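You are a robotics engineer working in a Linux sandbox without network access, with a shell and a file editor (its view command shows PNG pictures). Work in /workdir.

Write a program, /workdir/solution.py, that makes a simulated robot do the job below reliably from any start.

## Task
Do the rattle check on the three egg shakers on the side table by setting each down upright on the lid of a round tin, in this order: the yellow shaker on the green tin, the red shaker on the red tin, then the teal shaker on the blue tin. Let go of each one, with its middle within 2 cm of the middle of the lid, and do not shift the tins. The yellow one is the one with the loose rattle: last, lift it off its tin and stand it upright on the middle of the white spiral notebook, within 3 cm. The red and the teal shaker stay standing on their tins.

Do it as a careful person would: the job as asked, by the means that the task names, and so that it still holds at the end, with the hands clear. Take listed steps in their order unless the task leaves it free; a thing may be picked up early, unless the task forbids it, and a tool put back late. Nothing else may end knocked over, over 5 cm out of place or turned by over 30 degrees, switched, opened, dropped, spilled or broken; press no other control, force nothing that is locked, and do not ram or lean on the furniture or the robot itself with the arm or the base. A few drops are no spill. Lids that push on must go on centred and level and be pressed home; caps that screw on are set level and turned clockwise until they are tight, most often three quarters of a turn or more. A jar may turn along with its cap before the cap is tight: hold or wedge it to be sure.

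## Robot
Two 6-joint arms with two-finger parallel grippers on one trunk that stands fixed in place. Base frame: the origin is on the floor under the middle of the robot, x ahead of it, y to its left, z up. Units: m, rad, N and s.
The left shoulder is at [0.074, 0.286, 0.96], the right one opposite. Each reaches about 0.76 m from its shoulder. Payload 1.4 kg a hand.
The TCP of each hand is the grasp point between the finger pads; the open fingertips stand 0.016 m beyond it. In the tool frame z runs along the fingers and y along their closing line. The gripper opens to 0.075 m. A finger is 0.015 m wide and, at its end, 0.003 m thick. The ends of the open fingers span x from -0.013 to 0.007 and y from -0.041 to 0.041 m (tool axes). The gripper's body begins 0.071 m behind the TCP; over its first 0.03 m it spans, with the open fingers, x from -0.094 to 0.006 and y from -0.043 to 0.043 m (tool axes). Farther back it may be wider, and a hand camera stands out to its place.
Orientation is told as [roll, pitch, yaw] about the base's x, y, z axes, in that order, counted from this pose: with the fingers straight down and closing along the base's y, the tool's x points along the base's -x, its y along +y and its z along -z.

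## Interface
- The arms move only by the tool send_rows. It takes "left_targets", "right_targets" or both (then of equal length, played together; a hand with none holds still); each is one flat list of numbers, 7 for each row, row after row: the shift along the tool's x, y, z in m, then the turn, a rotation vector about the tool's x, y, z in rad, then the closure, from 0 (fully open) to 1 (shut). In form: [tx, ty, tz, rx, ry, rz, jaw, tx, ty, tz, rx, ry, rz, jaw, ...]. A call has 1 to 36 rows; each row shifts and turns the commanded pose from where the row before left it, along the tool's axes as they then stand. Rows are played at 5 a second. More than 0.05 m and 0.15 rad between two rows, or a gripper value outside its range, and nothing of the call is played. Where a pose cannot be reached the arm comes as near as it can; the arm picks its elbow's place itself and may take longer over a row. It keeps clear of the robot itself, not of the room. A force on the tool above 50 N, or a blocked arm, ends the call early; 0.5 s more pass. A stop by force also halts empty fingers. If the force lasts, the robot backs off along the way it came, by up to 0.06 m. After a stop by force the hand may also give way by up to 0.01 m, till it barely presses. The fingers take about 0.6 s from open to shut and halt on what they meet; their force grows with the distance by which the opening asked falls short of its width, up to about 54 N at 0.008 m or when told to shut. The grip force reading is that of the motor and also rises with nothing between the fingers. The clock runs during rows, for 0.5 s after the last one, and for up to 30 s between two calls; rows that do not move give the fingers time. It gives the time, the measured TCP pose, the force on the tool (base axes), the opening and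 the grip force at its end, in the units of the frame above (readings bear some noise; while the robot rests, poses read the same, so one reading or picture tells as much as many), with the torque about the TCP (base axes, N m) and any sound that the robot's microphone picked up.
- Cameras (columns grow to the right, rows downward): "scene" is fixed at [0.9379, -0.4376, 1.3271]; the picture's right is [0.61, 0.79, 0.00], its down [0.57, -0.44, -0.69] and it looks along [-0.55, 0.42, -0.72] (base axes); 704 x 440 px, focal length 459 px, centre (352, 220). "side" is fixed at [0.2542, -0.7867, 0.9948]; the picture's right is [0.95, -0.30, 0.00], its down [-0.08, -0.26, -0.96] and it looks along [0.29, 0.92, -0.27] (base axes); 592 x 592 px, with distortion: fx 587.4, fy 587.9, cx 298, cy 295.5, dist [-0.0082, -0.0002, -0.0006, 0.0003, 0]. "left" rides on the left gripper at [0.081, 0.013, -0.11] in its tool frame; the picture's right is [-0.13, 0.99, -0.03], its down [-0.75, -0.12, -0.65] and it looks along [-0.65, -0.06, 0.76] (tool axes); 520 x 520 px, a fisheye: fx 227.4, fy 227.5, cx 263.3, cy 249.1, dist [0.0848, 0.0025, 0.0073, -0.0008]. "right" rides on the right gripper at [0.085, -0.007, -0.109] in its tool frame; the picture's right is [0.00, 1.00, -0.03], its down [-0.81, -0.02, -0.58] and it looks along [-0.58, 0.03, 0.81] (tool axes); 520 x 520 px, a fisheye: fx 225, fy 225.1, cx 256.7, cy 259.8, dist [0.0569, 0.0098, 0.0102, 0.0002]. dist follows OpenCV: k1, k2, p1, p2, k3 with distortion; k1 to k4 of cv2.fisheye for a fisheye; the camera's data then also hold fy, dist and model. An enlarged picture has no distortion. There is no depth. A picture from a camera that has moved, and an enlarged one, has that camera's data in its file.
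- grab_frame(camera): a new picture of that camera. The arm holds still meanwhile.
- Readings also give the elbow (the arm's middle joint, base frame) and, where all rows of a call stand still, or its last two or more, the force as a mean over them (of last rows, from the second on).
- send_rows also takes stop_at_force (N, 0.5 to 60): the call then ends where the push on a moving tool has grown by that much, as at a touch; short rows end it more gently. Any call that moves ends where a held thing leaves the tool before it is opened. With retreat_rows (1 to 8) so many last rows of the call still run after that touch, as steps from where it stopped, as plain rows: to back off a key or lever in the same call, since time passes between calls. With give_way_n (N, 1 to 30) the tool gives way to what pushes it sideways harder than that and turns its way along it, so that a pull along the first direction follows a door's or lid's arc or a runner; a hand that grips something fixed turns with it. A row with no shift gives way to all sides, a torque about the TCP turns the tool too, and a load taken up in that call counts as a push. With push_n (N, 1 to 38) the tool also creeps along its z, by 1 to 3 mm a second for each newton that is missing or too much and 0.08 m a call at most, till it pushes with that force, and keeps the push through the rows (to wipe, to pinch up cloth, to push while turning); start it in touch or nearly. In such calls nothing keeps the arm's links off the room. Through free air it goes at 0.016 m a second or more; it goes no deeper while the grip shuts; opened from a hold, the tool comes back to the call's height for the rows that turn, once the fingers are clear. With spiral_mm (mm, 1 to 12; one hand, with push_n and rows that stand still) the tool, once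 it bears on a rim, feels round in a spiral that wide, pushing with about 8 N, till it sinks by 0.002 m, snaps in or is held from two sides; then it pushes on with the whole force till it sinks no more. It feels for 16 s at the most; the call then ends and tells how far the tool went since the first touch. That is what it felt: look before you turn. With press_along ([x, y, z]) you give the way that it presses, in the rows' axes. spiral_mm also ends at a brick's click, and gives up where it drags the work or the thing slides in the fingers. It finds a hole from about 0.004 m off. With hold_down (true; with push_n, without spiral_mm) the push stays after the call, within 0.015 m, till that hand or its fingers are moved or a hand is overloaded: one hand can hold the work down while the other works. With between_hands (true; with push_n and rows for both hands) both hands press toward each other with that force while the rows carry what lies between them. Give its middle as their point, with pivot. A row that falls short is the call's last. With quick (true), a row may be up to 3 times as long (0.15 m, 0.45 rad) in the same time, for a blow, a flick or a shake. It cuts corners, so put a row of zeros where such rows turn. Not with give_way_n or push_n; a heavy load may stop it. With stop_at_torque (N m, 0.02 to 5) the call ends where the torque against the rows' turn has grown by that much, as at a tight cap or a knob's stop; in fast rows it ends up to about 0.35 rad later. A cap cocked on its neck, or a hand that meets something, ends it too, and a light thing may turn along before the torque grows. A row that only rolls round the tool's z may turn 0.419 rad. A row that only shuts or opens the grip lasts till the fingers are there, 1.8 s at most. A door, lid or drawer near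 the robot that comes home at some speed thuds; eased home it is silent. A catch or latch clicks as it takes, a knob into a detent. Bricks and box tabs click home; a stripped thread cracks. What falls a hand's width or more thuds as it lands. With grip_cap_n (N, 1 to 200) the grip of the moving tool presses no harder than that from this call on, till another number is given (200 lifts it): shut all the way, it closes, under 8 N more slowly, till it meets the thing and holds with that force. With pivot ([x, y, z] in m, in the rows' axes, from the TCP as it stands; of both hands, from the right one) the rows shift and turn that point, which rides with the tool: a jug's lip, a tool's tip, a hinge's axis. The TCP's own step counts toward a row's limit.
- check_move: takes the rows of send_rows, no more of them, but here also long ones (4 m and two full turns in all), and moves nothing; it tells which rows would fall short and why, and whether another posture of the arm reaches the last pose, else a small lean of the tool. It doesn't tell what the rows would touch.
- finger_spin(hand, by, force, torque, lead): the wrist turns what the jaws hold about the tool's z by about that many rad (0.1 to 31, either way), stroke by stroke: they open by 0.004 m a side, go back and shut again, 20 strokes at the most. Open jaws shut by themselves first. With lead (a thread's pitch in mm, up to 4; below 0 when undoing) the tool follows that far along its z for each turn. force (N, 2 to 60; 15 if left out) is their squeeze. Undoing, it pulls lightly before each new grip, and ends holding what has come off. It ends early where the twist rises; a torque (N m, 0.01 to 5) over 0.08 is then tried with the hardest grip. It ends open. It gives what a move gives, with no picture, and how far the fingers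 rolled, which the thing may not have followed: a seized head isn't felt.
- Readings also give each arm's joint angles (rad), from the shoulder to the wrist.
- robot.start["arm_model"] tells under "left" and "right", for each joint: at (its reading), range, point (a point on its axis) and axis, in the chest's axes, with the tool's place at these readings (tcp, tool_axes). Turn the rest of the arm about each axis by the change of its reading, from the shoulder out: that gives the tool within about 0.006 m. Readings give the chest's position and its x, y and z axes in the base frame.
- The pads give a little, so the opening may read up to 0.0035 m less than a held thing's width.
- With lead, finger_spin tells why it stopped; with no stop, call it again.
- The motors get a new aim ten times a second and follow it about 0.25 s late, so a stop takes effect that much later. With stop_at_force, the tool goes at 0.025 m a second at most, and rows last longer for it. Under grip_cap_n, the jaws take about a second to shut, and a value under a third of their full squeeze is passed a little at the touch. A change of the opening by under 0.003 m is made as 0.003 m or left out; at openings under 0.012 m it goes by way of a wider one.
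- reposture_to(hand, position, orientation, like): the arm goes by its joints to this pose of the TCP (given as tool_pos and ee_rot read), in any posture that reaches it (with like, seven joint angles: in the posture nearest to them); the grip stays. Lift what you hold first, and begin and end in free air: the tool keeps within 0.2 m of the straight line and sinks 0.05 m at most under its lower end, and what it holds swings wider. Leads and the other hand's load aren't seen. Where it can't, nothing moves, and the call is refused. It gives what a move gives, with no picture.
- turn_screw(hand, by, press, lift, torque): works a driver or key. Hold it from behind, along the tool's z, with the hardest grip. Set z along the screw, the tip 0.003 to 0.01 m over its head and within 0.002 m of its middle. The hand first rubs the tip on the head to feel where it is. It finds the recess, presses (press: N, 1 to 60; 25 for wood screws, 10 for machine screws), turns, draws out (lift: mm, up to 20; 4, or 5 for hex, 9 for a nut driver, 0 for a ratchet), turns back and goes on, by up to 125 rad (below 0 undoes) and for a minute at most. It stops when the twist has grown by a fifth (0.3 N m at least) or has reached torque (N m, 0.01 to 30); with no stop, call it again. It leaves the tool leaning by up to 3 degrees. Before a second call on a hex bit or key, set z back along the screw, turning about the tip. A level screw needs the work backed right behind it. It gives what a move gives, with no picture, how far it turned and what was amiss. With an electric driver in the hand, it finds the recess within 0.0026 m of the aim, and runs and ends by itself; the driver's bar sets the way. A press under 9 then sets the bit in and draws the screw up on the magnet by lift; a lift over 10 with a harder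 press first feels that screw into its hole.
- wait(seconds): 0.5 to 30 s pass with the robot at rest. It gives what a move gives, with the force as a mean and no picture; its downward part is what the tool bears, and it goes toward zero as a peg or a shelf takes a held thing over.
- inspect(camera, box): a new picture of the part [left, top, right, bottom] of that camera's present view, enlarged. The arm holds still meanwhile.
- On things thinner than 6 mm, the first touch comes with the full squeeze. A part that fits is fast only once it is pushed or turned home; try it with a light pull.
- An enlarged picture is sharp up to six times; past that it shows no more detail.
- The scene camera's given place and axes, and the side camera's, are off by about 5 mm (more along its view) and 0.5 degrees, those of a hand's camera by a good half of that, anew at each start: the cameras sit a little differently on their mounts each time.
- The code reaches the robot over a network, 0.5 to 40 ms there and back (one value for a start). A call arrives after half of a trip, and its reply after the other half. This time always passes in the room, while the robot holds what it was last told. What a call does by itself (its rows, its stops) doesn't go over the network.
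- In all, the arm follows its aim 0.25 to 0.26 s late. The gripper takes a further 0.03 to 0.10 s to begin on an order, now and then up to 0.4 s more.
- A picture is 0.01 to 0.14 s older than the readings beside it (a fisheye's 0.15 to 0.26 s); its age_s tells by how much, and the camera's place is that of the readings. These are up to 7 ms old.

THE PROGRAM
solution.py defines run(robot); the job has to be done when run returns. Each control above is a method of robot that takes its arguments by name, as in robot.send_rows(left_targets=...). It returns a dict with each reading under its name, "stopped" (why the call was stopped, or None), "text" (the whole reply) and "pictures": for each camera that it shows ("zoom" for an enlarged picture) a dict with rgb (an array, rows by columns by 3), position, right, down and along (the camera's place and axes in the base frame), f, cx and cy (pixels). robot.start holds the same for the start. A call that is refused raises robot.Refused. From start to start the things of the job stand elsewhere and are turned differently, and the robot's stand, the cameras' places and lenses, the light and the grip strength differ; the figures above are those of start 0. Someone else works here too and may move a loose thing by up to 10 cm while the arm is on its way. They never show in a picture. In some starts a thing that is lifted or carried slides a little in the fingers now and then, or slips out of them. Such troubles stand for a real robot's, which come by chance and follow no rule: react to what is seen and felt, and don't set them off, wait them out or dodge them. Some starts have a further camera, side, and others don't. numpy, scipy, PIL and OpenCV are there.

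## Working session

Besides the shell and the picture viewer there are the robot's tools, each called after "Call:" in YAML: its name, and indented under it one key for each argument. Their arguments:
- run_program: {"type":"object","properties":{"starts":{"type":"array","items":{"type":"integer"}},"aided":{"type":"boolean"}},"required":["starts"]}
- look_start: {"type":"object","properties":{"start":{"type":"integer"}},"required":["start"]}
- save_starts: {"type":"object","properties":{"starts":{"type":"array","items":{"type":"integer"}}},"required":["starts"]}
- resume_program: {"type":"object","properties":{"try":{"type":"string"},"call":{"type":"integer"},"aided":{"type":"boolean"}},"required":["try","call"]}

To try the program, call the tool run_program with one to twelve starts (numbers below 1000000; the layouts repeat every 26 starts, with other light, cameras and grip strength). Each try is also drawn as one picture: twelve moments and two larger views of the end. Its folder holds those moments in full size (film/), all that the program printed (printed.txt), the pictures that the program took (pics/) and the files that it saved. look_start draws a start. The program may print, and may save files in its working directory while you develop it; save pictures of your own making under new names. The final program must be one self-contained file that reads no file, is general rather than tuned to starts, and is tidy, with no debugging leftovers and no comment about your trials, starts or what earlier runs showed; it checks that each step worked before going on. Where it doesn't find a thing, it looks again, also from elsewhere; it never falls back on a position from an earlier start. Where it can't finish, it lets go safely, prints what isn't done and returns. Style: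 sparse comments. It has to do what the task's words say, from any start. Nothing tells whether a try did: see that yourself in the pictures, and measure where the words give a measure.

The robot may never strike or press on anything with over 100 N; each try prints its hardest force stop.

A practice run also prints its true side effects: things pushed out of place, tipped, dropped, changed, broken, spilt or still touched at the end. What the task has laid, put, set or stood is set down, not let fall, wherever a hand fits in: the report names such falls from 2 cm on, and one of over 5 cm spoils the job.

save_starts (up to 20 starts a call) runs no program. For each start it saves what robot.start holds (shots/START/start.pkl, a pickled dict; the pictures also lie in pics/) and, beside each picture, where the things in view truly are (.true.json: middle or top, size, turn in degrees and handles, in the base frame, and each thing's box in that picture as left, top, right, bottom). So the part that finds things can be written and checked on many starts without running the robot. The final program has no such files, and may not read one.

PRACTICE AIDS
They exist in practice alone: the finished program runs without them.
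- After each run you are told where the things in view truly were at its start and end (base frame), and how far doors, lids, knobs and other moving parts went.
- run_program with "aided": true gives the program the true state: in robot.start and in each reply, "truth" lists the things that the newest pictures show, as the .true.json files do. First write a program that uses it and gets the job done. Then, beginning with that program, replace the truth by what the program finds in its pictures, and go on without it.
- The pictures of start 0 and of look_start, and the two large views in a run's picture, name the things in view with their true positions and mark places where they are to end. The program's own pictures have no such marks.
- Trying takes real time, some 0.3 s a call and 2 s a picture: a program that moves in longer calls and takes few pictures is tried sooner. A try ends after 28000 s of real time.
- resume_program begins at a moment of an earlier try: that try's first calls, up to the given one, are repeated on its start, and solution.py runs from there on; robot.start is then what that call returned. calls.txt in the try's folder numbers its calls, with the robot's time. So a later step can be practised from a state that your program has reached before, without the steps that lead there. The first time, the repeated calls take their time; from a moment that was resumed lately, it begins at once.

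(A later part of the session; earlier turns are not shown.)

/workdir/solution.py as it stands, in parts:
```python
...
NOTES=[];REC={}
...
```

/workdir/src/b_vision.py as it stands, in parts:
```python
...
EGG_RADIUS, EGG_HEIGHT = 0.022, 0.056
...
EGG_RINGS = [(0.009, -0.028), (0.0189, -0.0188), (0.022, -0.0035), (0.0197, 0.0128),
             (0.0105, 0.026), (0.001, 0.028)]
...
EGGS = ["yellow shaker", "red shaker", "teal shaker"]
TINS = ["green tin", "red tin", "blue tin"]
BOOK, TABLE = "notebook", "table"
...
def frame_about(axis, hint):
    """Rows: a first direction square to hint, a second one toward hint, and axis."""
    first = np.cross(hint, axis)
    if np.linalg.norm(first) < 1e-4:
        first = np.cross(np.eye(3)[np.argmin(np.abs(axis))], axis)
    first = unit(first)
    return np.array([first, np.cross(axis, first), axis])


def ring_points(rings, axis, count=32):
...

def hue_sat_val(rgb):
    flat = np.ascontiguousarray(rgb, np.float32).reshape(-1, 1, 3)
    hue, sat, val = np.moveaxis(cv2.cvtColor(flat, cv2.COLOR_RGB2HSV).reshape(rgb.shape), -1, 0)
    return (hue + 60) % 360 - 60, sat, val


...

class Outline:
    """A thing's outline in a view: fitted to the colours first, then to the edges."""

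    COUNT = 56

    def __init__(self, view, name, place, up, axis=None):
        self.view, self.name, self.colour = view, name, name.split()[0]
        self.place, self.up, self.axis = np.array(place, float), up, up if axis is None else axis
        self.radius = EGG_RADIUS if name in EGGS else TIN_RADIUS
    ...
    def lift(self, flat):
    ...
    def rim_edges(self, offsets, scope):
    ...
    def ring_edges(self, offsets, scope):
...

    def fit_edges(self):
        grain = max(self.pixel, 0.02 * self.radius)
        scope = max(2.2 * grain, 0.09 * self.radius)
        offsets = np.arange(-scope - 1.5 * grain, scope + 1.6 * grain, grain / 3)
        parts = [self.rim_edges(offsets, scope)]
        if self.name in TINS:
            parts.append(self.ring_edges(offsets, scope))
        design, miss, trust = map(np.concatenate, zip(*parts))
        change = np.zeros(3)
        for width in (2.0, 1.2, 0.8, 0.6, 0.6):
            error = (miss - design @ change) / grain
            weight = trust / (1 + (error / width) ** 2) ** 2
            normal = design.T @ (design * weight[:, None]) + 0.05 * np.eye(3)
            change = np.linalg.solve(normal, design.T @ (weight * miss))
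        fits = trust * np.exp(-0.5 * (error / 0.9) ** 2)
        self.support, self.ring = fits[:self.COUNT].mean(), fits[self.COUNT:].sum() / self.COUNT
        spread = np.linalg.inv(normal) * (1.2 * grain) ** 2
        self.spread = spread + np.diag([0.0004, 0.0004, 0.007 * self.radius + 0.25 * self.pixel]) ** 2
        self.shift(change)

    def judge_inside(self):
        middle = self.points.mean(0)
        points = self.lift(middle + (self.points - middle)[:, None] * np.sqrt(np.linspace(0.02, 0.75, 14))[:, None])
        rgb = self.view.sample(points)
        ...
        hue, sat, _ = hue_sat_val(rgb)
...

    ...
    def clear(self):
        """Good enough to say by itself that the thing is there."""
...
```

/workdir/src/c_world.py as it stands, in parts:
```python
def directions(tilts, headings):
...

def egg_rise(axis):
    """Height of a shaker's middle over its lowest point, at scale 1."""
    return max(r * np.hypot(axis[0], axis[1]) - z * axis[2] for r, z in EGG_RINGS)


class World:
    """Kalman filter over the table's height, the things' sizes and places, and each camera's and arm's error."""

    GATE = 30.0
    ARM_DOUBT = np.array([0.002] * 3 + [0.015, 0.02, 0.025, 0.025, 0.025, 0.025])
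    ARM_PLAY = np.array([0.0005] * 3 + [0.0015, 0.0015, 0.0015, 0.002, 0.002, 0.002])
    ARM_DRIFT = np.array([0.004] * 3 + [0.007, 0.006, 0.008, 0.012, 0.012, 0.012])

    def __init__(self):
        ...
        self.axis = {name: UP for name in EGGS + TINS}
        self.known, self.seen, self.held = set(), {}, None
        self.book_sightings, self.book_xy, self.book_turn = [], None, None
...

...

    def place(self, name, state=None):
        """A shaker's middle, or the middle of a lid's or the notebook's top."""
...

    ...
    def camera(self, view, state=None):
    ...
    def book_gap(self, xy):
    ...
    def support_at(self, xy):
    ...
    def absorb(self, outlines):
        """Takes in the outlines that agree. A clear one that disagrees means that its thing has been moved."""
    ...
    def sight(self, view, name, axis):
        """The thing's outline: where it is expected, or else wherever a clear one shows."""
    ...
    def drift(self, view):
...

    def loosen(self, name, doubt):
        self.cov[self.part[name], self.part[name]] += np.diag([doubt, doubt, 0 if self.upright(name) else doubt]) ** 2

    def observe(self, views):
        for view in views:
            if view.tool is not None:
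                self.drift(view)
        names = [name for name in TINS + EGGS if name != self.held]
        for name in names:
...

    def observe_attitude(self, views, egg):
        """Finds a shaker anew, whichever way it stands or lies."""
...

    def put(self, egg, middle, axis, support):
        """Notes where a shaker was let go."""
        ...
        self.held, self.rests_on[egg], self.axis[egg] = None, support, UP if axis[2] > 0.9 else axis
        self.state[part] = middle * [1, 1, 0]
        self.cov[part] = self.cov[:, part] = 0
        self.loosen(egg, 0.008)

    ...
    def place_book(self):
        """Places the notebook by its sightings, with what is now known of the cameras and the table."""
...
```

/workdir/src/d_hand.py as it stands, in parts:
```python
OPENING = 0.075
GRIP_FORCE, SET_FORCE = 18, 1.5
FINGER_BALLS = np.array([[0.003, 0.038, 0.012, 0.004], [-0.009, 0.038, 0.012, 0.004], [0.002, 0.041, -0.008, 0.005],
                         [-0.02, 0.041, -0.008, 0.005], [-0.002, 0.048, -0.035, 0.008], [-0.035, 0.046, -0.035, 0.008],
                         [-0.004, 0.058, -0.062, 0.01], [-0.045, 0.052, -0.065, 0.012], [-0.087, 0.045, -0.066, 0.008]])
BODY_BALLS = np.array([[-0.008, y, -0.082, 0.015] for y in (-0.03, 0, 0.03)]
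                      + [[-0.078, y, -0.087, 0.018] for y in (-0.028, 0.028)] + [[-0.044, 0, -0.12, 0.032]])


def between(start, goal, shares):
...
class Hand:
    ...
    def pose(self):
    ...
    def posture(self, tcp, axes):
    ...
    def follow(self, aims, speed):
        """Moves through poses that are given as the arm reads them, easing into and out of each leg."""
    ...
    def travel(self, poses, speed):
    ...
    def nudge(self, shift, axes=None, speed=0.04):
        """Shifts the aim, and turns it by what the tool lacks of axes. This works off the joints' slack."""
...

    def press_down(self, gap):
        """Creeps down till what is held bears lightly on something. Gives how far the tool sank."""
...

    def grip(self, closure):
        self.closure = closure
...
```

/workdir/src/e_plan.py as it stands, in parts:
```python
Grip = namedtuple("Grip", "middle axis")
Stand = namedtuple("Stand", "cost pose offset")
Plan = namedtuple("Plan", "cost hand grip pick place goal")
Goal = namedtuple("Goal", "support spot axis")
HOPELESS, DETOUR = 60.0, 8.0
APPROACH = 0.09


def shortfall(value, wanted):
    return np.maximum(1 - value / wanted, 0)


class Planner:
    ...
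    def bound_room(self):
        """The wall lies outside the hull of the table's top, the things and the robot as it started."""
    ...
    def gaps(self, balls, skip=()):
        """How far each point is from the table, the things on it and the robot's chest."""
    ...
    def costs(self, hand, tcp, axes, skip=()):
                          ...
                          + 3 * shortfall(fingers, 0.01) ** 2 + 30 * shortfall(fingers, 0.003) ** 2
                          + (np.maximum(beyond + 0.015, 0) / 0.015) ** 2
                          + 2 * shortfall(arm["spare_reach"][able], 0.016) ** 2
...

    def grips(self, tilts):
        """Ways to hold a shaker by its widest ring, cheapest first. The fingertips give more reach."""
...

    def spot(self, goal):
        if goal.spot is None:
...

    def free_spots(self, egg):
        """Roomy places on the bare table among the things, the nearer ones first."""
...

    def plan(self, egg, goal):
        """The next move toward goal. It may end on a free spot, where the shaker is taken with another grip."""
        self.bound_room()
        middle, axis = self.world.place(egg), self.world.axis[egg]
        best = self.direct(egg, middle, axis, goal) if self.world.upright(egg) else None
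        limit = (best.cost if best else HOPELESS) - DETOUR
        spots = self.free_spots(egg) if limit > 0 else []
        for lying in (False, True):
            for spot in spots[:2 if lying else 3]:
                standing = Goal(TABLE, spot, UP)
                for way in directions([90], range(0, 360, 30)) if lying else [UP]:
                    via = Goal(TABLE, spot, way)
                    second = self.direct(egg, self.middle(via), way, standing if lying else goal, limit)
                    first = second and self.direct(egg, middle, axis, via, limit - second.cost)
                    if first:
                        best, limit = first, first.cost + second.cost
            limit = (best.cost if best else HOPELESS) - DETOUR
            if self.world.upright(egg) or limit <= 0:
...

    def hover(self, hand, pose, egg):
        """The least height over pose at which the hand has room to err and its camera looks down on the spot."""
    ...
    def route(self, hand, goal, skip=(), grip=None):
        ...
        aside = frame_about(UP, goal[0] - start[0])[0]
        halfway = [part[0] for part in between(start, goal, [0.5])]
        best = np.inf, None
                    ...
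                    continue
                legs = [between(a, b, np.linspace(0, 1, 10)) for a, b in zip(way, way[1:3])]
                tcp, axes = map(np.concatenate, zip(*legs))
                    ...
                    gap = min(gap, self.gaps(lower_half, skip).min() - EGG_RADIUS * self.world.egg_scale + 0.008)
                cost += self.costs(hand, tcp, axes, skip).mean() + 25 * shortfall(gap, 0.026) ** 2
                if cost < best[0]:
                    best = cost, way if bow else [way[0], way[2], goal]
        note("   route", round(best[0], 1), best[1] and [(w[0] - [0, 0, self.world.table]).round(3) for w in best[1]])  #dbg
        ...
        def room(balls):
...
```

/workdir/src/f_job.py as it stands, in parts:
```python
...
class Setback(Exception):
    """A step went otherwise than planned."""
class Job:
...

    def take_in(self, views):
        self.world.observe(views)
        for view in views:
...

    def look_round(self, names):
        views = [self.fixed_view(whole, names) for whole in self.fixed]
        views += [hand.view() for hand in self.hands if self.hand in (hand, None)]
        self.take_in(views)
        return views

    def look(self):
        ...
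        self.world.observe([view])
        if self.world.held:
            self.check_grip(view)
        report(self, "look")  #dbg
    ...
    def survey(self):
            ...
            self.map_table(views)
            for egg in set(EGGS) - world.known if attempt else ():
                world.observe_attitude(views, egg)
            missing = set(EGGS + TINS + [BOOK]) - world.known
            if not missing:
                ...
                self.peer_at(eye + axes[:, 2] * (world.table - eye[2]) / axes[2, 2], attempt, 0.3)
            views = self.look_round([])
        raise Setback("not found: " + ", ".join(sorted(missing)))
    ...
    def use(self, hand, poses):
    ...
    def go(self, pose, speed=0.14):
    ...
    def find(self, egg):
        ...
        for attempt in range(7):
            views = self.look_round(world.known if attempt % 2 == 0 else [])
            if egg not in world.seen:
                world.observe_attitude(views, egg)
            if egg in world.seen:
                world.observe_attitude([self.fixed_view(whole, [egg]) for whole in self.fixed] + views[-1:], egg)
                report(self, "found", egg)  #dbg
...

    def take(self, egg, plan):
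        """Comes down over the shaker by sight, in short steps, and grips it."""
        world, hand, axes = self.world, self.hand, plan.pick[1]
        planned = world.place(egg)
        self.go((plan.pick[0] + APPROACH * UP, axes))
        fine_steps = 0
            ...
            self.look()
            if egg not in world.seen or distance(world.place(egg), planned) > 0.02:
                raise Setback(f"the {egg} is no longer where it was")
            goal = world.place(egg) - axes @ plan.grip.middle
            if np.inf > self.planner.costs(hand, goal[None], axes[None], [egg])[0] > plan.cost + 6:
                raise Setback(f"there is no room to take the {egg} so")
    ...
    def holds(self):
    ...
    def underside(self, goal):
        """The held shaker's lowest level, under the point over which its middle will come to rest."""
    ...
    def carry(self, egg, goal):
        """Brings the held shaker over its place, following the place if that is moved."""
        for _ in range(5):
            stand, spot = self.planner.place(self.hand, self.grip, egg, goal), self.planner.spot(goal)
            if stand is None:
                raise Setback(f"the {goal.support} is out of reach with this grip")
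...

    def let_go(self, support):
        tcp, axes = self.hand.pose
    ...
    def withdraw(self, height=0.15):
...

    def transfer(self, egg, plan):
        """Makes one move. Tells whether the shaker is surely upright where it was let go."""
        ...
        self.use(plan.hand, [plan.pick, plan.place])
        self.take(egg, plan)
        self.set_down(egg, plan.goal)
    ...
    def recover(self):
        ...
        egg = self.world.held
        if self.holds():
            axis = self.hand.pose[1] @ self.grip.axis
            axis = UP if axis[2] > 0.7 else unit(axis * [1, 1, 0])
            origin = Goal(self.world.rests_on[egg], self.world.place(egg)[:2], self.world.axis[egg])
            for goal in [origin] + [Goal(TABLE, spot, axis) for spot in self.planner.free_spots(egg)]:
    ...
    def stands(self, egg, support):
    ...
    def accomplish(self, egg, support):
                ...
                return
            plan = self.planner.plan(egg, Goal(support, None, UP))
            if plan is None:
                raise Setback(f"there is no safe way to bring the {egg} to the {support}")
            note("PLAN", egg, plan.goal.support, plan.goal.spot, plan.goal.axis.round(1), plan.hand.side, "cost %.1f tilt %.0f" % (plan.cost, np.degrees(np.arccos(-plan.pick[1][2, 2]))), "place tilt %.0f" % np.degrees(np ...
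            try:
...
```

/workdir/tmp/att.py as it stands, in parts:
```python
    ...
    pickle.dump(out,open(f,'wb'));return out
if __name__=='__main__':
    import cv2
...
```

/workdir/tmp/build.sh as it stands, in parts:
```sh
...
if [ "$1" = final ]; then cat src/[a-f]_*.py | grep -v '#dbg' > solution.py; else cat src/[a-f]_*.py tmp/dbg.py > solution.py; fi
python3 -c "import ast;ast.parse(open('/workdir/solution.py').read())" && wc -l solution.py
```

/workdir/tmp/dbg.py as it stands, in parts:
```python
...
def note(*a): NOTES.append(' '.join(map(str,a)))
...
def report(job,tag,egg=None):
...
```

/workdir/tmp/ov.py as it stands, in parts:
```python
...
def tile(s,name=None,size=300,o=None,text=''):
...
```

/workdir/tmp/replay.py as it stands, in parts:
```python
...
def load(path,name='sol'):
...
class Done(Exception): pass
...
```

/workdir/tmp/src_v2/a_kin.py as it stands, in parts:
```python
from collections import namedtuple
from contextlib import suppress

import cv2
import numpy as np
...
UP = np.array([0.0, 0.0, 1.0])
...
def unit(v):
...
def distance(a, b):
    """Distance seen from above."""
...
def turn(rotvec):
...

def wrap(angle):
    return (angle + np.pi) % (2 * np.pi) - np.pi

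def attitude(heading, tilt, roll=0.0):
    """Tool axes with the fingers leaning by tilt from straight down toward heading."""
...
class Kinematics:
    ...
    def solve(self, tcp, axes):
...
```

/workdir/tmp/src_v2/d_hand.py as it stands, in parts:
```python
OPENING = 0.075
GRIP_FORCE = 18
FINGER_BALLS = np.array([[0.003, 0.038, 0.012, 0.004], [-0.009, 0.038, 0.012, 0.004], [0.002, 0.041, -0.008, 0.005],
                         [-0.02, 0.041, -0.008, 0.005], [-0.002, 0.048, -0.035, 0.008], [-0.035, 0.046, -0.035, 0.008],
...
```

View /workdir/tmp/a.png

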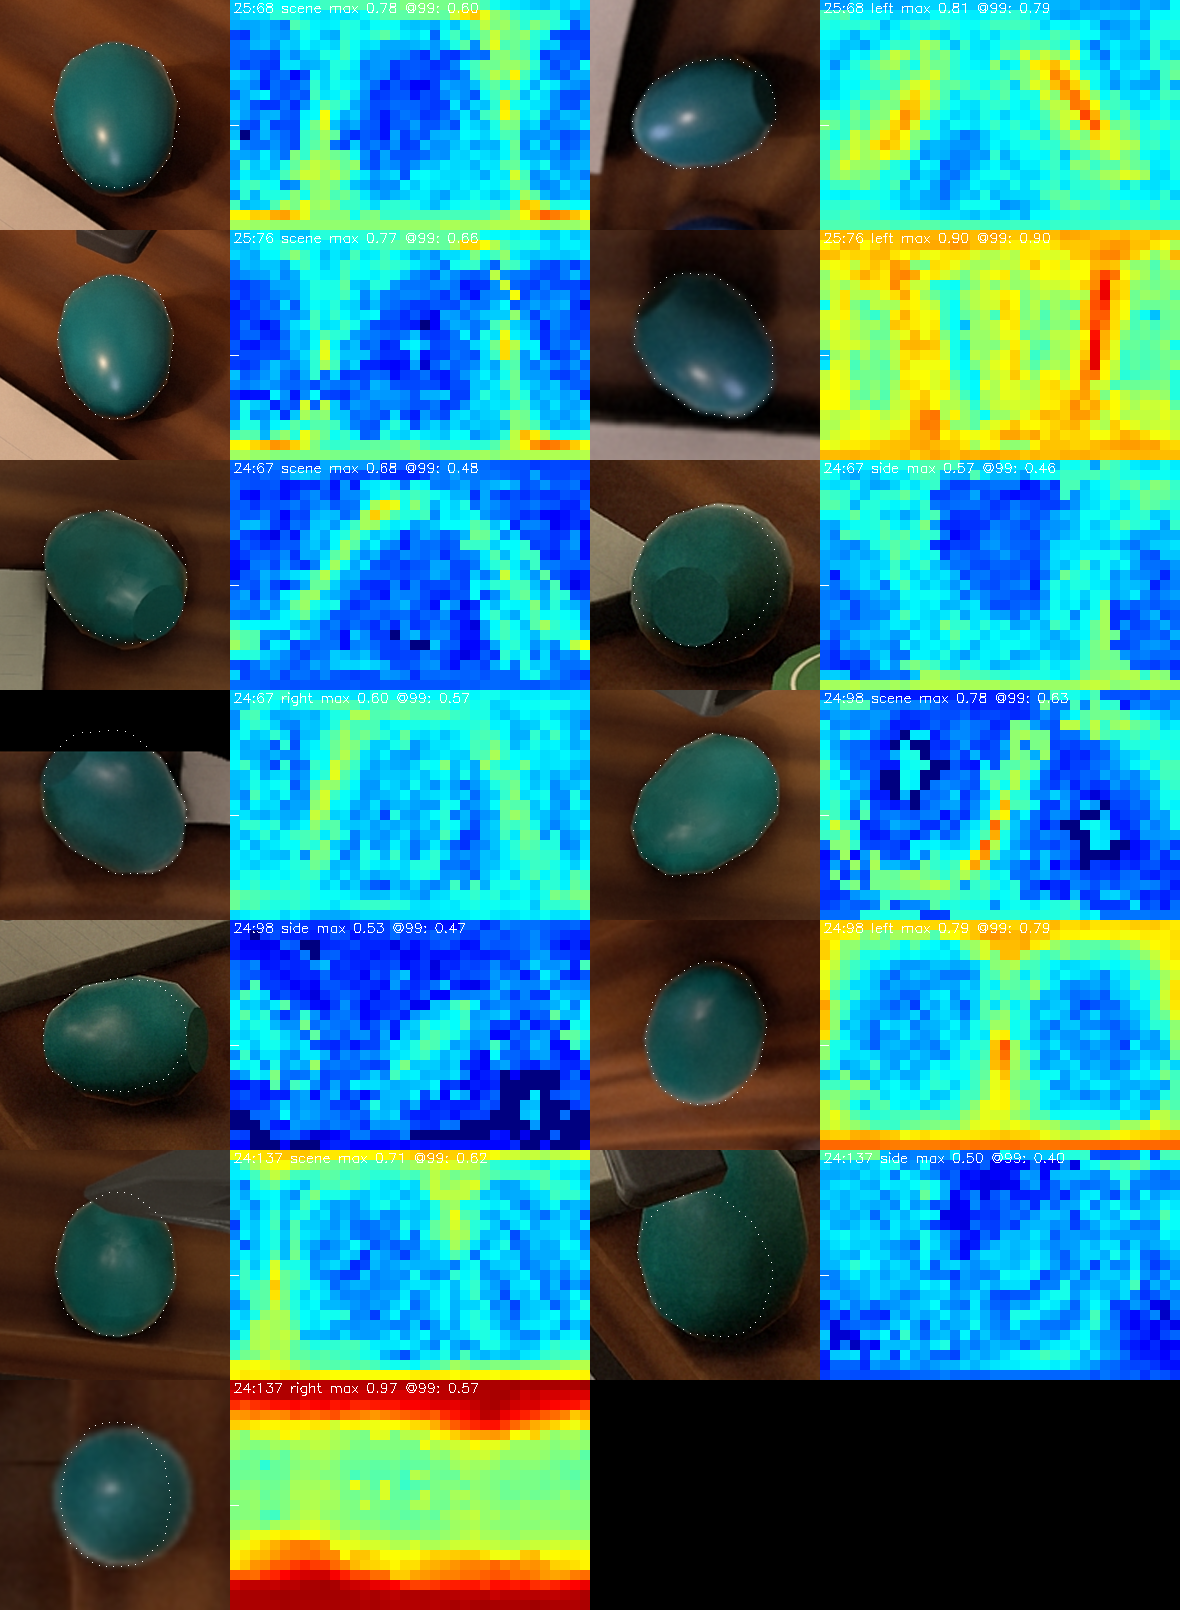

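```bash
cd /workdir && cp -r src tmp/src_v3 && python3 - <<'E'
import re
def sub(f,a,b,n=1):
    s=open(f).read();assert s.count(a)>=1,(f,a);assert n!=1 or s.count(a)==1,(f,a,s.count(a));open(f,'w').write(s.replace(a,b))
def cut(f,a,b,new):
    s=open(f).read();i=s.index(a);j=s.index(b,i);open(f,'w').write(s[:i]+new+s[j:])
A,B,C,D,E_,F=['src/'+n for n in 'a_kin.py b_vision.py c_world.py d_hand.py e_plan.py f_job.py'.split()]
cut(A,'def wrap(angle)','def attitude','''def turned(axes, vectors):
    return (axes @ vectors[..., None])[..., 0]


''')
sub(B,'return np.array([first, np.cross(axis, first), axis])','return np.stack([first, np.cross(axis, first), axis], -2)')
sub(B,'def hue_sat_val(rgb):','''def egg_extent(cosine):
    """How far a shaker reaches from its middle in a direction that has this cosine to its axis."""
    sine = np.sqrt(np.maximum(1 - cosine**2, 0))
    return np.max([r * sine + z * cosine for r, z in EGG_RINGS], 0)


def hue_sat_val(rgb):''')
sub(B,'class Outline:','''def robust_fit(design, miss, trust, grain):
    """Least squares that shun outliers. Gives the solution, the normal matrix and how well each edge fits."""
    change = np.zeros(3)
    for width in (2.0, 1.2, 0.8, 0.6, 0.6):
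        error = (miss - change @ design.T) / grain
        weight = trust / (1 + (error / width) ** 2) ** 2
        normal = np.tensordot(weight, design[:, None] * design[:, :, None], 1) + 0.05 * np.eye(3)
        change = np.linalg.solve(normal, ((weight * miss) @ design)[..., None])[..., 0]
    return change, normal, trust * np.exp(-0.5 * (error / 0.9) ** 2)


class Outline:''')
cut(B,'    def fit_edges(self):','        spread = np.linalg.inv(normal)','''    def edges(self):
        grain = max(self.pixel, 0.02 * self.radius)
        scope = max(2.2 * grain, 0.09 * self.radius)
        offsets = np.arange(-scope - 1.5 * grain, scope + 1.6 * grain, grain / 3)
        parts = [self.rim_edges(offsets, scope)]
        if self.name in TINS:
            parts.append(self.ring_edges(offsets, scope))
        return (*map(np.concatenate, zip(*parts)), grain)

    def fit_edges(self):
        design, miss, trust, grain = self.edges()
        change, normal, fits = robust_fit(design, miss, trust, grain)
        self.support, self.ring = fits[:self.COUNT].mean(), fits[self.COUNT:].sum() / self.COUNT
''')
sub(B,'    def judge_inside(self):','''    def axis_fits(self, axes):
        """How well a shaker along each of the axes would fit the edges round this place."""
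        fits = []
        for rough in [self.frame[2], *unit(ring_points([(1, -0.4)], self.frame[2], 12))]:
            o = Outline(self.view, self.name, self.place, self.up, rough)
            design, miss, trust, grain = o.edges()
            rim = o.lift(o.points + miss[:, None] * o.normals)
            outward = o.normals @ o.frame[:2]
            outward = unit(outward - np.outer(np.sum(outward * rim, 1) / o.far, o.frame[2]))
            miss = -outward @ o.place - egg_extent(axes @ outward.T)
            fits.append(robust_fit(design, miss, trust, max(0.7 * grain, 0.0006))[2].mean(1))
        return np.max(fits, 0)

    def judge_inside(self):''')

cut(C,'def egg_rise(axis):','class World','''def egg_rise(axis):
    return egg_extent(-axis[2])


# The tilts, in degrees, at which a shaker comes to rest unless it leans on something, and how much each is favoured.
LYING = 99
RESTING = {0: 0.06, 43: 0.01, 78: 0.02, LYING: 0.04, 127: 0.01}
TILTS, HEADINGS = [0, *range(15, 150, 7)], range(0, 360, 3)
AXES = directions(TILTS, HEADINGS)
AXIS_FAVOUR = np.tile([RESTING.get(tilt, 0) for tilt in TILTS], len(HEADINGS))


''')
sub(C,'''        self.known, self.seen''','''        self.axis_fits = {name: [] for name in EGGS}
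        self.known, self.seen''')
cut(C,'    def observe(self, views):','    def put(self','''    def observe(self, views, doubted=()):
        """Takes in new views. The axis is found anew for the shakers that are doubted or do not stand."""
        for view in views:
            if view.tool is not None:
                self.drift(view)
        names = [name for name in TINS + EGGS if name != self.held]
        before = {egg: (self.place(egg), len(self.axis_fits[egg])) for egg in EGGS}
        for name in names:
            if name in EGGS and (name in doubted or not self.upright(name)):
                self.find_axis(views, name)
            self.loosen(name, 0.0004)
        self.seen = {}
        self.absorb(filter(None, (self.sight(view, name, self.axis[name]) for view in views for name in names)))
        for egg, (place, count) in before.items():
            self.axis_fits[egg] = self.axis_fits[egg][count if distance(place, self.place(egg)) > 0.01 else -8:]
        self.place_book()

    def find_axis(self, views, egg):
        fits, rough = self.axis_fits[egg], [self.axis[egg], *directions([90], range(0, 180, 45)), UP]
        for view in views:
            outline = next(filter(None, (self.sight(view, egg, axis) for axis in rough)), None)
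            if outline:
                fits.append(outline.axis_fits(AXES @ self.camera(view)[1]))
                REC.setdefault("fits", []).append((len(REC["r"].calls), egg, view.source, fits[-1].astype(np.float16), self.place(egg)))  #dbg
        if fits:
            best = np.argmax(np.mean(fits, 0) + AXIS_FAVOUR)
            self.axis[egg], change = AXES[best], np.linalg.norm(AXES[best] - self.axis[egg])
            self.loosen(egg, 0.005 * change)
            note("   axis", egg, len(fits), "tilt", TILTS[best % len(TILTS)], "heading", HEADINGS[best // len(TILTS)], "fit %.2f flipped %.2f upright %.2f" % (np.mean(fits, 0)[best], np.mean(fits, 0)[AXES @ AXES[best] < -0.8].max(initial=0), np.mean(fits, 0)[0]))  #dbg

''')
cut(C,'    def loosen(self','    def observe(self','''    def loosen(self, name, doubt):
        part = self.part[name]
        self.cov[part, part] += doubt**2 * np.eye(3)
        if self.upright(name):
            height = part.stop - 1
            self.state[height] = self.cov[height] = self.cov[:, height] = 0

''')
sub(C,'''        self.state[part] = middle * [1, 1, 0]
''','''        self.state[part], self.axis_fits[egg] = middle * [1, 1, 0], []
''')

sub(D,'GRIP_FORCE, SET_FORCE = 18, 1.5','GRIP_FORCE = 18\nSOFTNESS = np.array([1, 1, 1, 2, 2, 2])')
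sub(D,', [-0.045, 0.052, -0.065, 0.012], [-0.087, 0.045, -0.066, 0.008]])',', [-0.05, 0.052, -0.058, 0.012]])')
sub(D,'''BODY_BALLS = np.array([[-0.008, y, -0.082, 0.015] for y in (-0.03, 0, 0.03)]
''','''BODY_BALLS = np.array([[-0.008, y, -0.082, 0.015] for y in (-0.03, 0, 0.03)]
                      + [[-0.091, y, -0.056, 0.005] for y in (-0.042, 0.042)]
''')
cut(D,'    def press_down(self','    def grip(self','''    def sink(self, depth):
        """Lowers the aim the way the soft joints yield to a push from below, so that a touch drags nothing."""
        top, jacobian = self.read[0][2], self.jacobian(*self.read)
        twist = (SOFTNESS * jacobian[:, 2]) @ jacobian
        twist *= -depth / twist[2]
        self.follow([(self.aim[0] + twist[:3], turn(twist[3:]) @ self.aim[1])], 0.04)
        return top - self.read[0][2]

    def touch_down(self, gap):
        """Sinks by about gap, till what is held bears on something, and eases off. Tells whether it bears."""
        idle = 0
        while gap > -0.012 and idle < (2 if gap < 0.003 else 6):
            sunk = self.sink(0.005)
            note("   sink gap %.1f sunk %.1f" % (gap * 1000, sunk * 1000), self.read[0], ((self.read[0] - self.aim[0]) * 1000).round(1))  #dbg
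            gap, idle = gap - sunk, idle + 1 if sunk < 0.001 else 0
        self.sink(-0.005 * idle)
        return idle > 0

''')

cut(E_,'Stand = namedtuple','APPROACH','''Goal = namedtuple("Goal", "support spot axis")
Stand = namedtuple("Stand", "cost index pose offset")
Move = namedtuple("Move", "hand grip pick place goal")
Stage = namedtuple("Stage", "cost first middle axis")
HOPELESS, DETOUR = 30.0, 8.0
''')
sub(E_,'APPROACH = 0.09\n','''APPROACH = 0.09
# Where on the pads a shaker's widest ring may sit, and at what cost: the fingertips give more reach and room.
PAD_SPOTS = np.array([[-0.003, 0, 0.002, 0], [0.0015, 0, 0.008, 1.3]])
# Where room or reach is short, a shaker may be set on the rim of its foot, and a little before its spot.
LEEWAY = sorted(((lean / 4.6) ** 2 + (short / 0.008) ** 2, np.radians(lean), short)
                for lean in range(-9, 10, 3) for short in (0, 0.004, 0.008, 0.011, 0.014))
''')
sub(E_,'(np.maximum(beyond + 0.015, 0) / 0.015) ** 2','(np.maximum(beyond + 0.015, 0) / 0.016) ** 3')
cut(E_,'    def grips(self, tilts):','    def spot(self','''    def grips(self):
        """All the ways to hold a shaker, and what each costs."""
        ways = [(tilt, 0) for tilt in (*range(-48, 62, 2), *range(72, 310, 12))]
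        ways += [(tilt, slant) for tilt in range(0, 360, 30) for slant in (-80, -55, -30, 30, 55, 80)]
        tilt, slant = np.radians(ways * len(PAD_SPOTS)).T
        axis = np.c_[-np.sin(tilt) * np.cos(slant), np.sin(slant), -np.cos(tilt) * np.cos(slant)]
        ring = np.repeat(PAD_SPOTS, len(ways), 0)
        middle = ring[:, :3] + 0.0035 * self.world.egg_scale * axis * [1, 0, 1]
        return Grip(middle, axis), ring[:, 3] + np.minimum(2 * (tilt - 0.55) ** 2, 1) + 3 * (slant != 0)

    @staticmethod
    def turns_about(grips, axis):
        """The tool's attitudes, fingers down and about level, with a held shaker along axis; and each one's grip."""
        spins = turn(np.outer(np.radians(np.arange(0, 360, 5)), axis)) @ frame_about(axis, UP).T
        axes = spins @ frame_about(grips.axis, [0, 1, 0])[:, None]
        fit = (axes[..., 2, 2] < -0.4) & (np.abs(axes[..., 2, 1]) < 0.35)
        return axes[fit], np.nonzero(fit)[0]

    def picks(self, hand, grips, egg, stages):
        """For each grip: the least cost of holding the shaker so, the stage to take it from, and the pose."""
        least, picks = np.full(len(grips.axis), np.inf), {}
        for stage in stages:
            axes, index = self.turns_about(grips, stage.axis)
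            tcp = stage.middle - turned(axes, grips.middle[index])
            cost = self.costs(hand, tcp, axes, [egg]) + 8 * axes[:, 2, 1] ** 2
            above = hand.posture(tcp + APPROACH * UP, axes)
            for i in np.flatnonzero((cost < HOPELESS) & (above["spare_reach"] > 0) & (above["spare_angle"] > 0.02)):
                if stage.cost + cost[i] < least[index[i]]:
                    least[index[i]], picks[index[i]] = stage.cost + cost[i], (stage, (tcp[i], axes[i]))
        return least, picks

''')
cut(E_,'    def place(self','    def free_spots','''    def place(self, hand, grips, egg, goal, before):
        """The best grip and pose for leaving the shaker at goal, given each grip's cost so far; or None."""
        middle = self.middle(goal)
        out = unit((middle - hand.kinematics.base) * [1, 1, 0])
        level, index = self.turns_about(grips, goal.axis)
        best = Stand(before.min() + HOPELESS, None, None, None)
        for extra, lean, short in LEEWAY if goal.axis[2] > 0.9 else LEEWAY[:1]:
            worth = before[index] + extra < best.cost
            level, index = level[worth], index[worth]
            if not worth.any():
                break
            axes = level @ turn([0, lean, 0])
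            swing = (turned(axes, grips.axis[index]) - goal.axis) * EGG_HEIGHT / 2
            tcp = middle + swing - short * out - turned(axes, grips.middle[index])
            cost = before[index] + extra + self.costs(hand, tcp, axes, [egg]) + 8 * axes[:, 2, 1] ** 2
            i = np.argmin(cost)
            if cost[i] < best.cost:
                best = Stand(cost[i], index[i], (tcp[i], axes[i]), -short * out)
            if not extra:
                arm = hand.posture(tcp, axes)
                hopeful = (arm["spare_reach"] > -0.04) & (arm["spare_angle"] > -0.2)
                level, index = level[hopeful], index[hopeful]
        return best if best.pose else None

    def advance(self, egg, stages, goals):
        """The cheapest way to each goal that one more move from one of the stages can reach."""
        grips, grip_costs = self.grips()
        reached = {}
        for hand in self.hands:
            before, picks = self.picks(hand, grips, egg, stages)
            for number, goal in enumerate(goals):
                stand = self.place(hand, grips, egg, goal, before + grip_costs + DETOUR)
                if stand and (number not in reached or stand.cost < reached[number].cost):
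                    stage, pick = picks[stand.index]
                    move = Move(hand, Grip(*(part[stand.index] for part in grips)), pick, stand.pose, goal)
                    reached[number] = Stage(stand.cost, stage.first or move, self.middle(goal), goal.axis)
        return list(reached.values())

''')
cut(E_,'    def plan(self','    def hover(self','''    def plan(self, egg, goal):
        """The next move toward goal, or None. It may end on a free spot, to turn, stand up or regrip the shaker."""
        self.bound_room()
        spots, upright = self.free_spots(egg), self.world.upright(egg)
        standing = [Goal(TABLE, spot, UP) for spot in spots]
        lying = [Goal(TABLE, spot, axis) for spot in spots for axis in directions([LYING], range(0, 360, 30))]
        stages = [Stage(0.0, None, self.world.place(egg), self.world.axis[egg])]
        ends = self.advance(egg, stages, [goal]) if upright else []
        for turns in range(1 if upright else 3):
            if any(end.cost < DETOUR * (2 if upright else 3 + turns) for end in ends):
                break
            stages = self.advance(egg, stages, lying) if turns else stages
            ends += self.advance(egg, self.advance(egg, stages, standing), [goal])
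        note("   plans", [round(end.cost - DETOUR, 1) for end in ends])  #dbg
        return min(ends, key=lambda end: end.cost).first if ends else None

''')
cut(E_,'        halfway = [part[0]','                legs = [between(a, b, np.linspace(0, 1, 10))','''        (halfway,), (half_turned,) = between(start, goal, [0.5])
        out = halfway - hand.kinematics.base
        attitudes = [(0, half_turned), (1, attitude(np.arctan2(out[1], out[0]), 0.5))]
        best = np.inf, None
        for height in self.world.table + np.array([0.05, 0.062, 0.075, 0.09, 0.11, 0.135, 0.16, 0.2, 0.26]):
            for (cost, via), bow in product(attitudes, (0, 0.03, -0.03, 0.06, -0.06, 0.1, -0.1)):
                straight = not cost and not bow
                way = [(np.append(tcp[:2], max(tcp[2], height)), axes)
                       for tcp, axes in (start, (halfway + bow * aside, via), goal)] + [goal]
                cost += 8 * abs(bow) + (25 if grip else 3) * (height - self.world.table)
                if cost >= best[0]:
                    continue
''')
sub(E_,'cost += self.costs(hand, tcp, axes, skip).mean() + 25','cost += np.minimum(self.costs(hand, tcp, axes, skip), 250).mean() + 25')
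sub(E_,'way if bow else [way[0], way[2], goal]','[way[0], way[2], goal] if straight else way')
sub(A,'from contextlib import suppress\n','from contextlib import suppress\nfrom itertools import product\n')

sub(F,'''    def take_in(self, views):
        self.world.observe(views)''','''    def take_in(self, views, doubted=()):
        self.world.observe(views, doubted)''')
sub(F,'def look_round(self, names):','def look_round(self, names, doubted=()):')
sub(F,'''        self.take_in(views)
        return views''','''        self.take_in(views, doubted)
        return views''')
sub(F,'''            for egg in set(EGGS) - world.known if attempt else ():
                world.observe_attitude(views, egg)
''','')
sub(F,'views = self.look_round([])','views = self.look_round([], missing if attempt else ())')
cut(F,'            views = self.look_round(world.known if attempt','            if egg in world.seen:\n                return','''            self.look_round(world.known if attempt % 2 == 0 else [], [egg])
            report(self, "found", egg)  #dbg
''')
s=open(F).read()
s=s.replace('def take(self, egg, plan)','def take(self, egg, move)').replace('def transfer(self, egg, plan)','def transfer(self, egg, move)').replace('(egg, plan)','(egg, move)').replace('plan = self.planner','move = self.planner').replace('if plan is None','if move is None')
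s=re.sub(r'\bplan\.(pick|place|grip|hand|goal)',r'move.\1',s)
s=s.replace('"cost %.1f tilt %.0f" % (plan.cost, ','"tilt %.0f" % (')
open(F,'w').write(s)
sub(F,'''        planned = world.place(egg)
''','''        planned, bearable = world.place(egg), self.planner.costs(hand, move.pick[0][None], axes[None], [egg])[0] + 12
''')
sub(F,'> plan.cost + 6:','> bearable:')
sub(F,'''            stand, spot = self.planner.place(self.hand, self.grip, egg, goal), self.planner.spot(goal)
''','''            spot, grips = self.planner.spot(goal), Grip(self.grip.middle[None], self.grip.axis[None])
            stand = self.planner.place(self.hand, grips, egg, goal, np.zeros(1))
''')
cut(F,'''        for _ in range(5):
            sunk = hand.press_down(gap)''','''    def let_go''','''        self.nudge(np.append(0.7 * lack[:2], min(0.002 - gap, 0)))
        bears = hand.touch_down(self.underside(goal)[2] - self.planner.spot(goal)[2])
        self.look()
        lack = self.planner.spot(goal) - self.underside(goal)
        note("   down", (lack * 1000).round(1), "offset", (stand.offset * 1000).round(1))  #dbg
        return bears and abs(lack[2]) < 0.006 and np.linalg.norm(lack[:2]) < 0.017

''')
cut(F,'''        for _ in range(5):
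            if not self.holds() or''','''        if self.world.held:
            self.let_go(TABLE)''','''        if self.holds():
            self.hand.touch_down(self.hand.pose[0][2] - self.world.table - EGG_RADIUS)
''')
E
tmp/build.sh; grep -n "wrap(" src/*.py; ls tmp/*.py
```

```text
1582 solution.py
tmp/arm.py
tmp/att.py
tmp/calls.py
tmp/chk.py
tmp/col.py
tmp/dbg.py
tmp/ev1.py
tmp/ev2.py
tmp/ev3.py
tmp/ev4.py
tmp/ev5.py
tmp/ev6.py
tmp/ev7.py
tmp/ev8.py
tmp/ev9.py
tmp/fing.py
tmp/fing2.py
tmp/handov.py
tmp/held.py
tmp/kin.py
tmp/kp.py
tmp/lag.py
tmp/lag2.py
tmp/m.py
tmp/mont.py
tmp/old.py
tmp/ov.py
tmp/press.py
tmp/probe1.py
tmp/probe2.py
tmp/probe3.py
tmp/probe_lib.py
tmp/prof.py
tmp/prof2.py
tmp/replay.py
tmp/slip.py
tmp/truth.py
```

```bash
cd /workdir && cat > tmp/ed.py <<'E'
import re
def sub(f,a,b,n=1):
    s=open(f).read();assert s.count(a)>=1,(f,a);assert n!=1 or s.count(a)==1,(f,a,s.count(a));open(f,'w').write(s.replace(a,b))
def cut(f,a,b,new):
    s=open(f).read();i=s.index(a);j=s.index(b,i);open(f,'w').write(s[:i]+new+s[j:])
A,B,C,D,E,F=['/workdir/src/'+n for n in 'a_kin.py b_vision.py c_world.py d_hand.py e_plan.py f_job.py'.split()]
E
python3 - <<'X'
import sys;sys.path.insert(0,'tmp')
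from ed import *
sub(F,'''            if egg not in world.seen or distance(world.place(egg), planned) > 0.02:
                raise Setback(f"the {egg} is no longer where it was")
''','''            axis = move.pick[1] @ move.grip.axis
            if egg not in world.seen or distance(world.place(egg), planned) > 0.02 or axis @ world.axis[egg] < 0.98:
                raise Setback(f"the {egg} is no longer as it was")
            axes = turn(np.cross(axis, world.axis[egg])) @ move.pick[1]
''')
sub(F,'''            axis = UP if axis[2] > 0.7 else unit(axis * [1, 1, 0])
''','''            axis = UP if axis[2] > 0.7 else directions(LYING, np.degrees(np.arctan2(axis[1], axis[0])))[0]
''')
X
tmp/build.sh
cat > tmp/plans.py <<'E'
import sys,pickle,glob,time,copy,numpy as np
sys.path.insert(0,'/workdir/tmp')
from replay import *
S=load('/workdir/solution.py','cur');S.NOSIDE=False;S.report=lambda *a:None
class R:
    class Refused(Exception): pass
    def __init__(s,n): s.start=pickle.load(open(f'shots/{n}/start.pkl','rb'))
    def __getattr__(s,n): raise Done()
def mk(n):
    job=S.Job(R(n));job.survey()
    for h in job.hands:
        def follow(aims,speed,h=h): h.read=h.aim=aims[-1];return True
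        h.follow=follow
    return job
def do(job,egg,sup):
    w=job.world;o=''
    for k in range(6):
        if job.stands(egg,sup): return o,True
        S.NOTES.clear();t=time.process_time();m=job.planner.plan(egg,S.Goal(sup,None,S.UP));t=time.process_time()-t
        if m is None: return o+f' NOPLAN {t:.0f}s',False
        tl=lambda R:np.degrees(np.arccos(-R[2,2]))*-np.sign(R[2,0])
        o+=f" [{m.hand.side[0]} {S.NOTES[-1].split('plans')[1].replace('np.float64','').replace('(','').replace(')','').replace(' ','')} {tl(m.pick[1]):.0f}>{tl(m.place[1]):.0f}{'' if m.goal.spot is None else 'S' if m.goal.axis[2]>.9 else 'L'} {t:.0f}s"
        try:
            job.use(m.hand,[m.pick,m.place]);job.go((m.pick[0]+S.APPROACH*S.UP,m.pick[1]));m.hand.travel([m.pick],1)
            w.held=egg;job.grip=m.grip
            job.go((m.place[0]+S.UP*job.planner.hover(m.hand,m.place,egg),m.place[1]));m.hand.travel([m.place],1)
        except S.Setback as e: o+=' NOROUTE';m.hand.travel([m.place],1);job.hand=m.hand
        o+=' r'+'/'.join('%.0f'%float(n.split()[1]) for n in S.NOTES if 'route' in n)+']'
        w.put(egg,job.planner.middle(m.goal),m.goal.axis,m.goal.support);job.grip=None;job.withdraw()
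    return o,False
if __name__=='__main__':
  mode=sys.argv[1]
  for n in map(int,sys.argv[2:]):
    try: job=mk(n)
    except (Done,FileNotFoundError): print(n,'needs more views');continue
    if mode=='n': print(n,''.join(do(job,*s)[0] for s in S.STEPS),flush=True);continue
    rng=np.random.default_rng(n+int(mode));w=job.world
    for egg,sup in S.STEPS:
        for _ in range(200):
            a,b=w.place(egg),w.place(sup);p=a+(b-a)*rng.uniform(0,0.6)+rng.normal(0,0.04,3);p[2]=w.table+0.022
            on=w.support_at(p)
            if on==S.BOOK and w.book_gap(p)<-0.02: break
            if job.planner.gaps(p[None],[egg])[0]>0.0215 and S.distance(w.wood,p).min()<0.02: break
        w.put(egg,p,S.directions(99,rng.uniform(0,360))[0],on)
        o,ok=do(job,egg,sup);print(n,egg[0],on[0],p.round(2),o,flush=True)
        w.put(egg,w.place(sup),S.UP,sup)
E
export OMP_NUM_THREADS=1 OPENBLAS_NUM_THREADS=1; (python3 tmp/plans.py n $(seq 0 12) > tmp/p1.txt & python3 tmp/plans.py n $(seq 13 25) > tmp/p2.txt; wait); cat tmp/p1.txt tmp/p2.txt
```

```text
1584 solution.py
0  [r [0.0] 32>32 0s r0/2] [r [0.0] 40>40 0s r0/2] [l [3.4] 52>55 0s r0/1] [r [0.3] 32>32 0s r0/0/2]
1  [l [0.2] 32>32 0s r0/0/2] [r [0.2] 32>32 0s r0/0/2] [l [0.2] 38>38 0s r0/0/2] [l [0.9] 38>38 1s r0/2]
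2  [l [0.0] 32>32 0s r0/0/2] [r [0.1] 42>42 0s r0/0/2] [l [0.0] 34>34 0s r0/0/2] [l [0.5] 32>32 0s r0/2]
3  [r [0.0] 32>32 0s r0/2] [r [0.0] 40>40 0s r0/2] [l [0.0] 32>32 0s r0/0/2] [l [0.3] 32>32 0s r0/2]
4  [l [0.0] 32>32 0s r0/0/2] [r [0.0] 34>34 0s r0/0/2] [l [0.4] 44>44 0s r0/0/2] [r [0.3] 34>34 0s r0/0/2]
5  [r [0.2] 32>32 0s r0/2] [r [0.3] 42>42 0s r0/2] [l [0.2] 34>34 0s r0/0/2] [r [1.0] 44>44 0s r0/0/2]
6  [l [0.0] 30>30 0s r0/2] [r [0.5] 14>14 0s r0/0/2] [r [0.1] 30>30 0s r0/0/2] [r [0.4] 32>32 0s r0/0/2]
7  [r [0.0] 34>34 0s r0/2] [r [0.6] 46>46 0s r0/2] [l [0.1] 44>44 0s r0/2] [r [0.5] 34>34 0s r0/0/2]
8  [l [0.3] 32>32 0s r0/0/2] [r [1.6] 48>51 0s r0/0/2] [l [3.5] 50>53 0s r0/0/1] [r [1.1] 46>46 0s r0/0/2]
9 needs more views
10  [r [0.0] 32>32 0s r0/2] [r [0.1] 40>40 0s r0/2] [l [9.3,18.1] 52>58 1s r0/0/2] [r [0.5] 32>32 0s r0/0/2]
11  [l [0.0] 32>32 0s r0/0/2] [r [0.2] 44>44 0s r0/0/2] [l [0.0] 32>32 0s r0/2] [r [0.4] 32>32 0s r0/0/2]
12  [r [0.0] 32>32 0s r0/2] [r [4.0] 50>53 0s r0/1] [l [0.1] 38>38 0s r0/0/2] [r [0.3] 32>32 0s r0/0/2]
13  [r [0.0] 32>32 0s r0/2] [r [0.0] 40>40 0s r0/2] [l [0.0] 32>32 0s r0/0/2] [r [0.3] 32>32 0s r0/0/2]
14  [l [0.1] 32>32 0s r0/0/2] [r [0.1] 36>36 0s r0/0/2] [l [2.1] 48>51 0s r0/0/2] [l [0.8] 36>36 0s r0/2]
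15  [r [0.0] 36>36 0s r0/2] [r [0.6] 46>49 0s r0/2] [l [7.3] 52>55 0s r0/2] [r [0.2] 36>36 0s r0/0/2]
16  [l [0.3] 32>32 0s r0/0/2] [r [0.5] 44>44 0s r0/0/2] [l [0.4] 40>40 0s r0/0/2] [r [1.1] 46>46 0s r0/0/2]
17  [r [0.2] 32>32 0s r0/2] [r [2.5] 50>53 0s r0/2] [l [0.4] 42>42 0s r0/0/2] [r [1.0] 44>44 0s r0/0/2]
18 needs more views
19  [l [0.0] 32>32 0s r0/2] [r [4.9] 50>56 0s r0/0/1] [l [1.3] 46>49 0s r0/0/2] [l [0.5] 32>32 0s r0/2]
20  [r [0.3] 32>32 0s r0/2] [r [0.3] 32>32 0s r0/2] [r [0.9] 38>41 0s r0/0/2] [r [1.1] 44>44 0s r0/2]
21  [l [0.0] 32>32 0s r0/0/2] [r [0.0] 36>36 0s r0/0/2] [l [0.0] 38>38 0s r0/2] [l [0.3] 32>32 0s r0/0/2]
22  [r [0.1] 32>32 0s r0/2] [r [0.1] 32>32 0s r0/2] [l [4.4] 50>53 0s r0/0/2] [r [0.8] 36>36 0s r0/0/2]
23  [r [0.0] 34>34 0s r0/2] [r [5.3] 50>53 0s r0/1] [l [4.7] 50>56 0s r0/0/1] [r [0.5] 36>36 0s r0/0/2]
24  [r [0.3] 32>32 0s r0/2] [r [0.3] 38>38 0s r0/2] [r [1.1] 44>44 0s r0/0/2] [r [1.0] 46>46 0s r0/2]
25  [r [0.0] 32>32 0s r0/0/2] [r [0.6] 46>46 0s r0/2] [l [0.0] 32>32 0s r0/0/2] [r [0.4] 32>32 0s r0/0/2]
```

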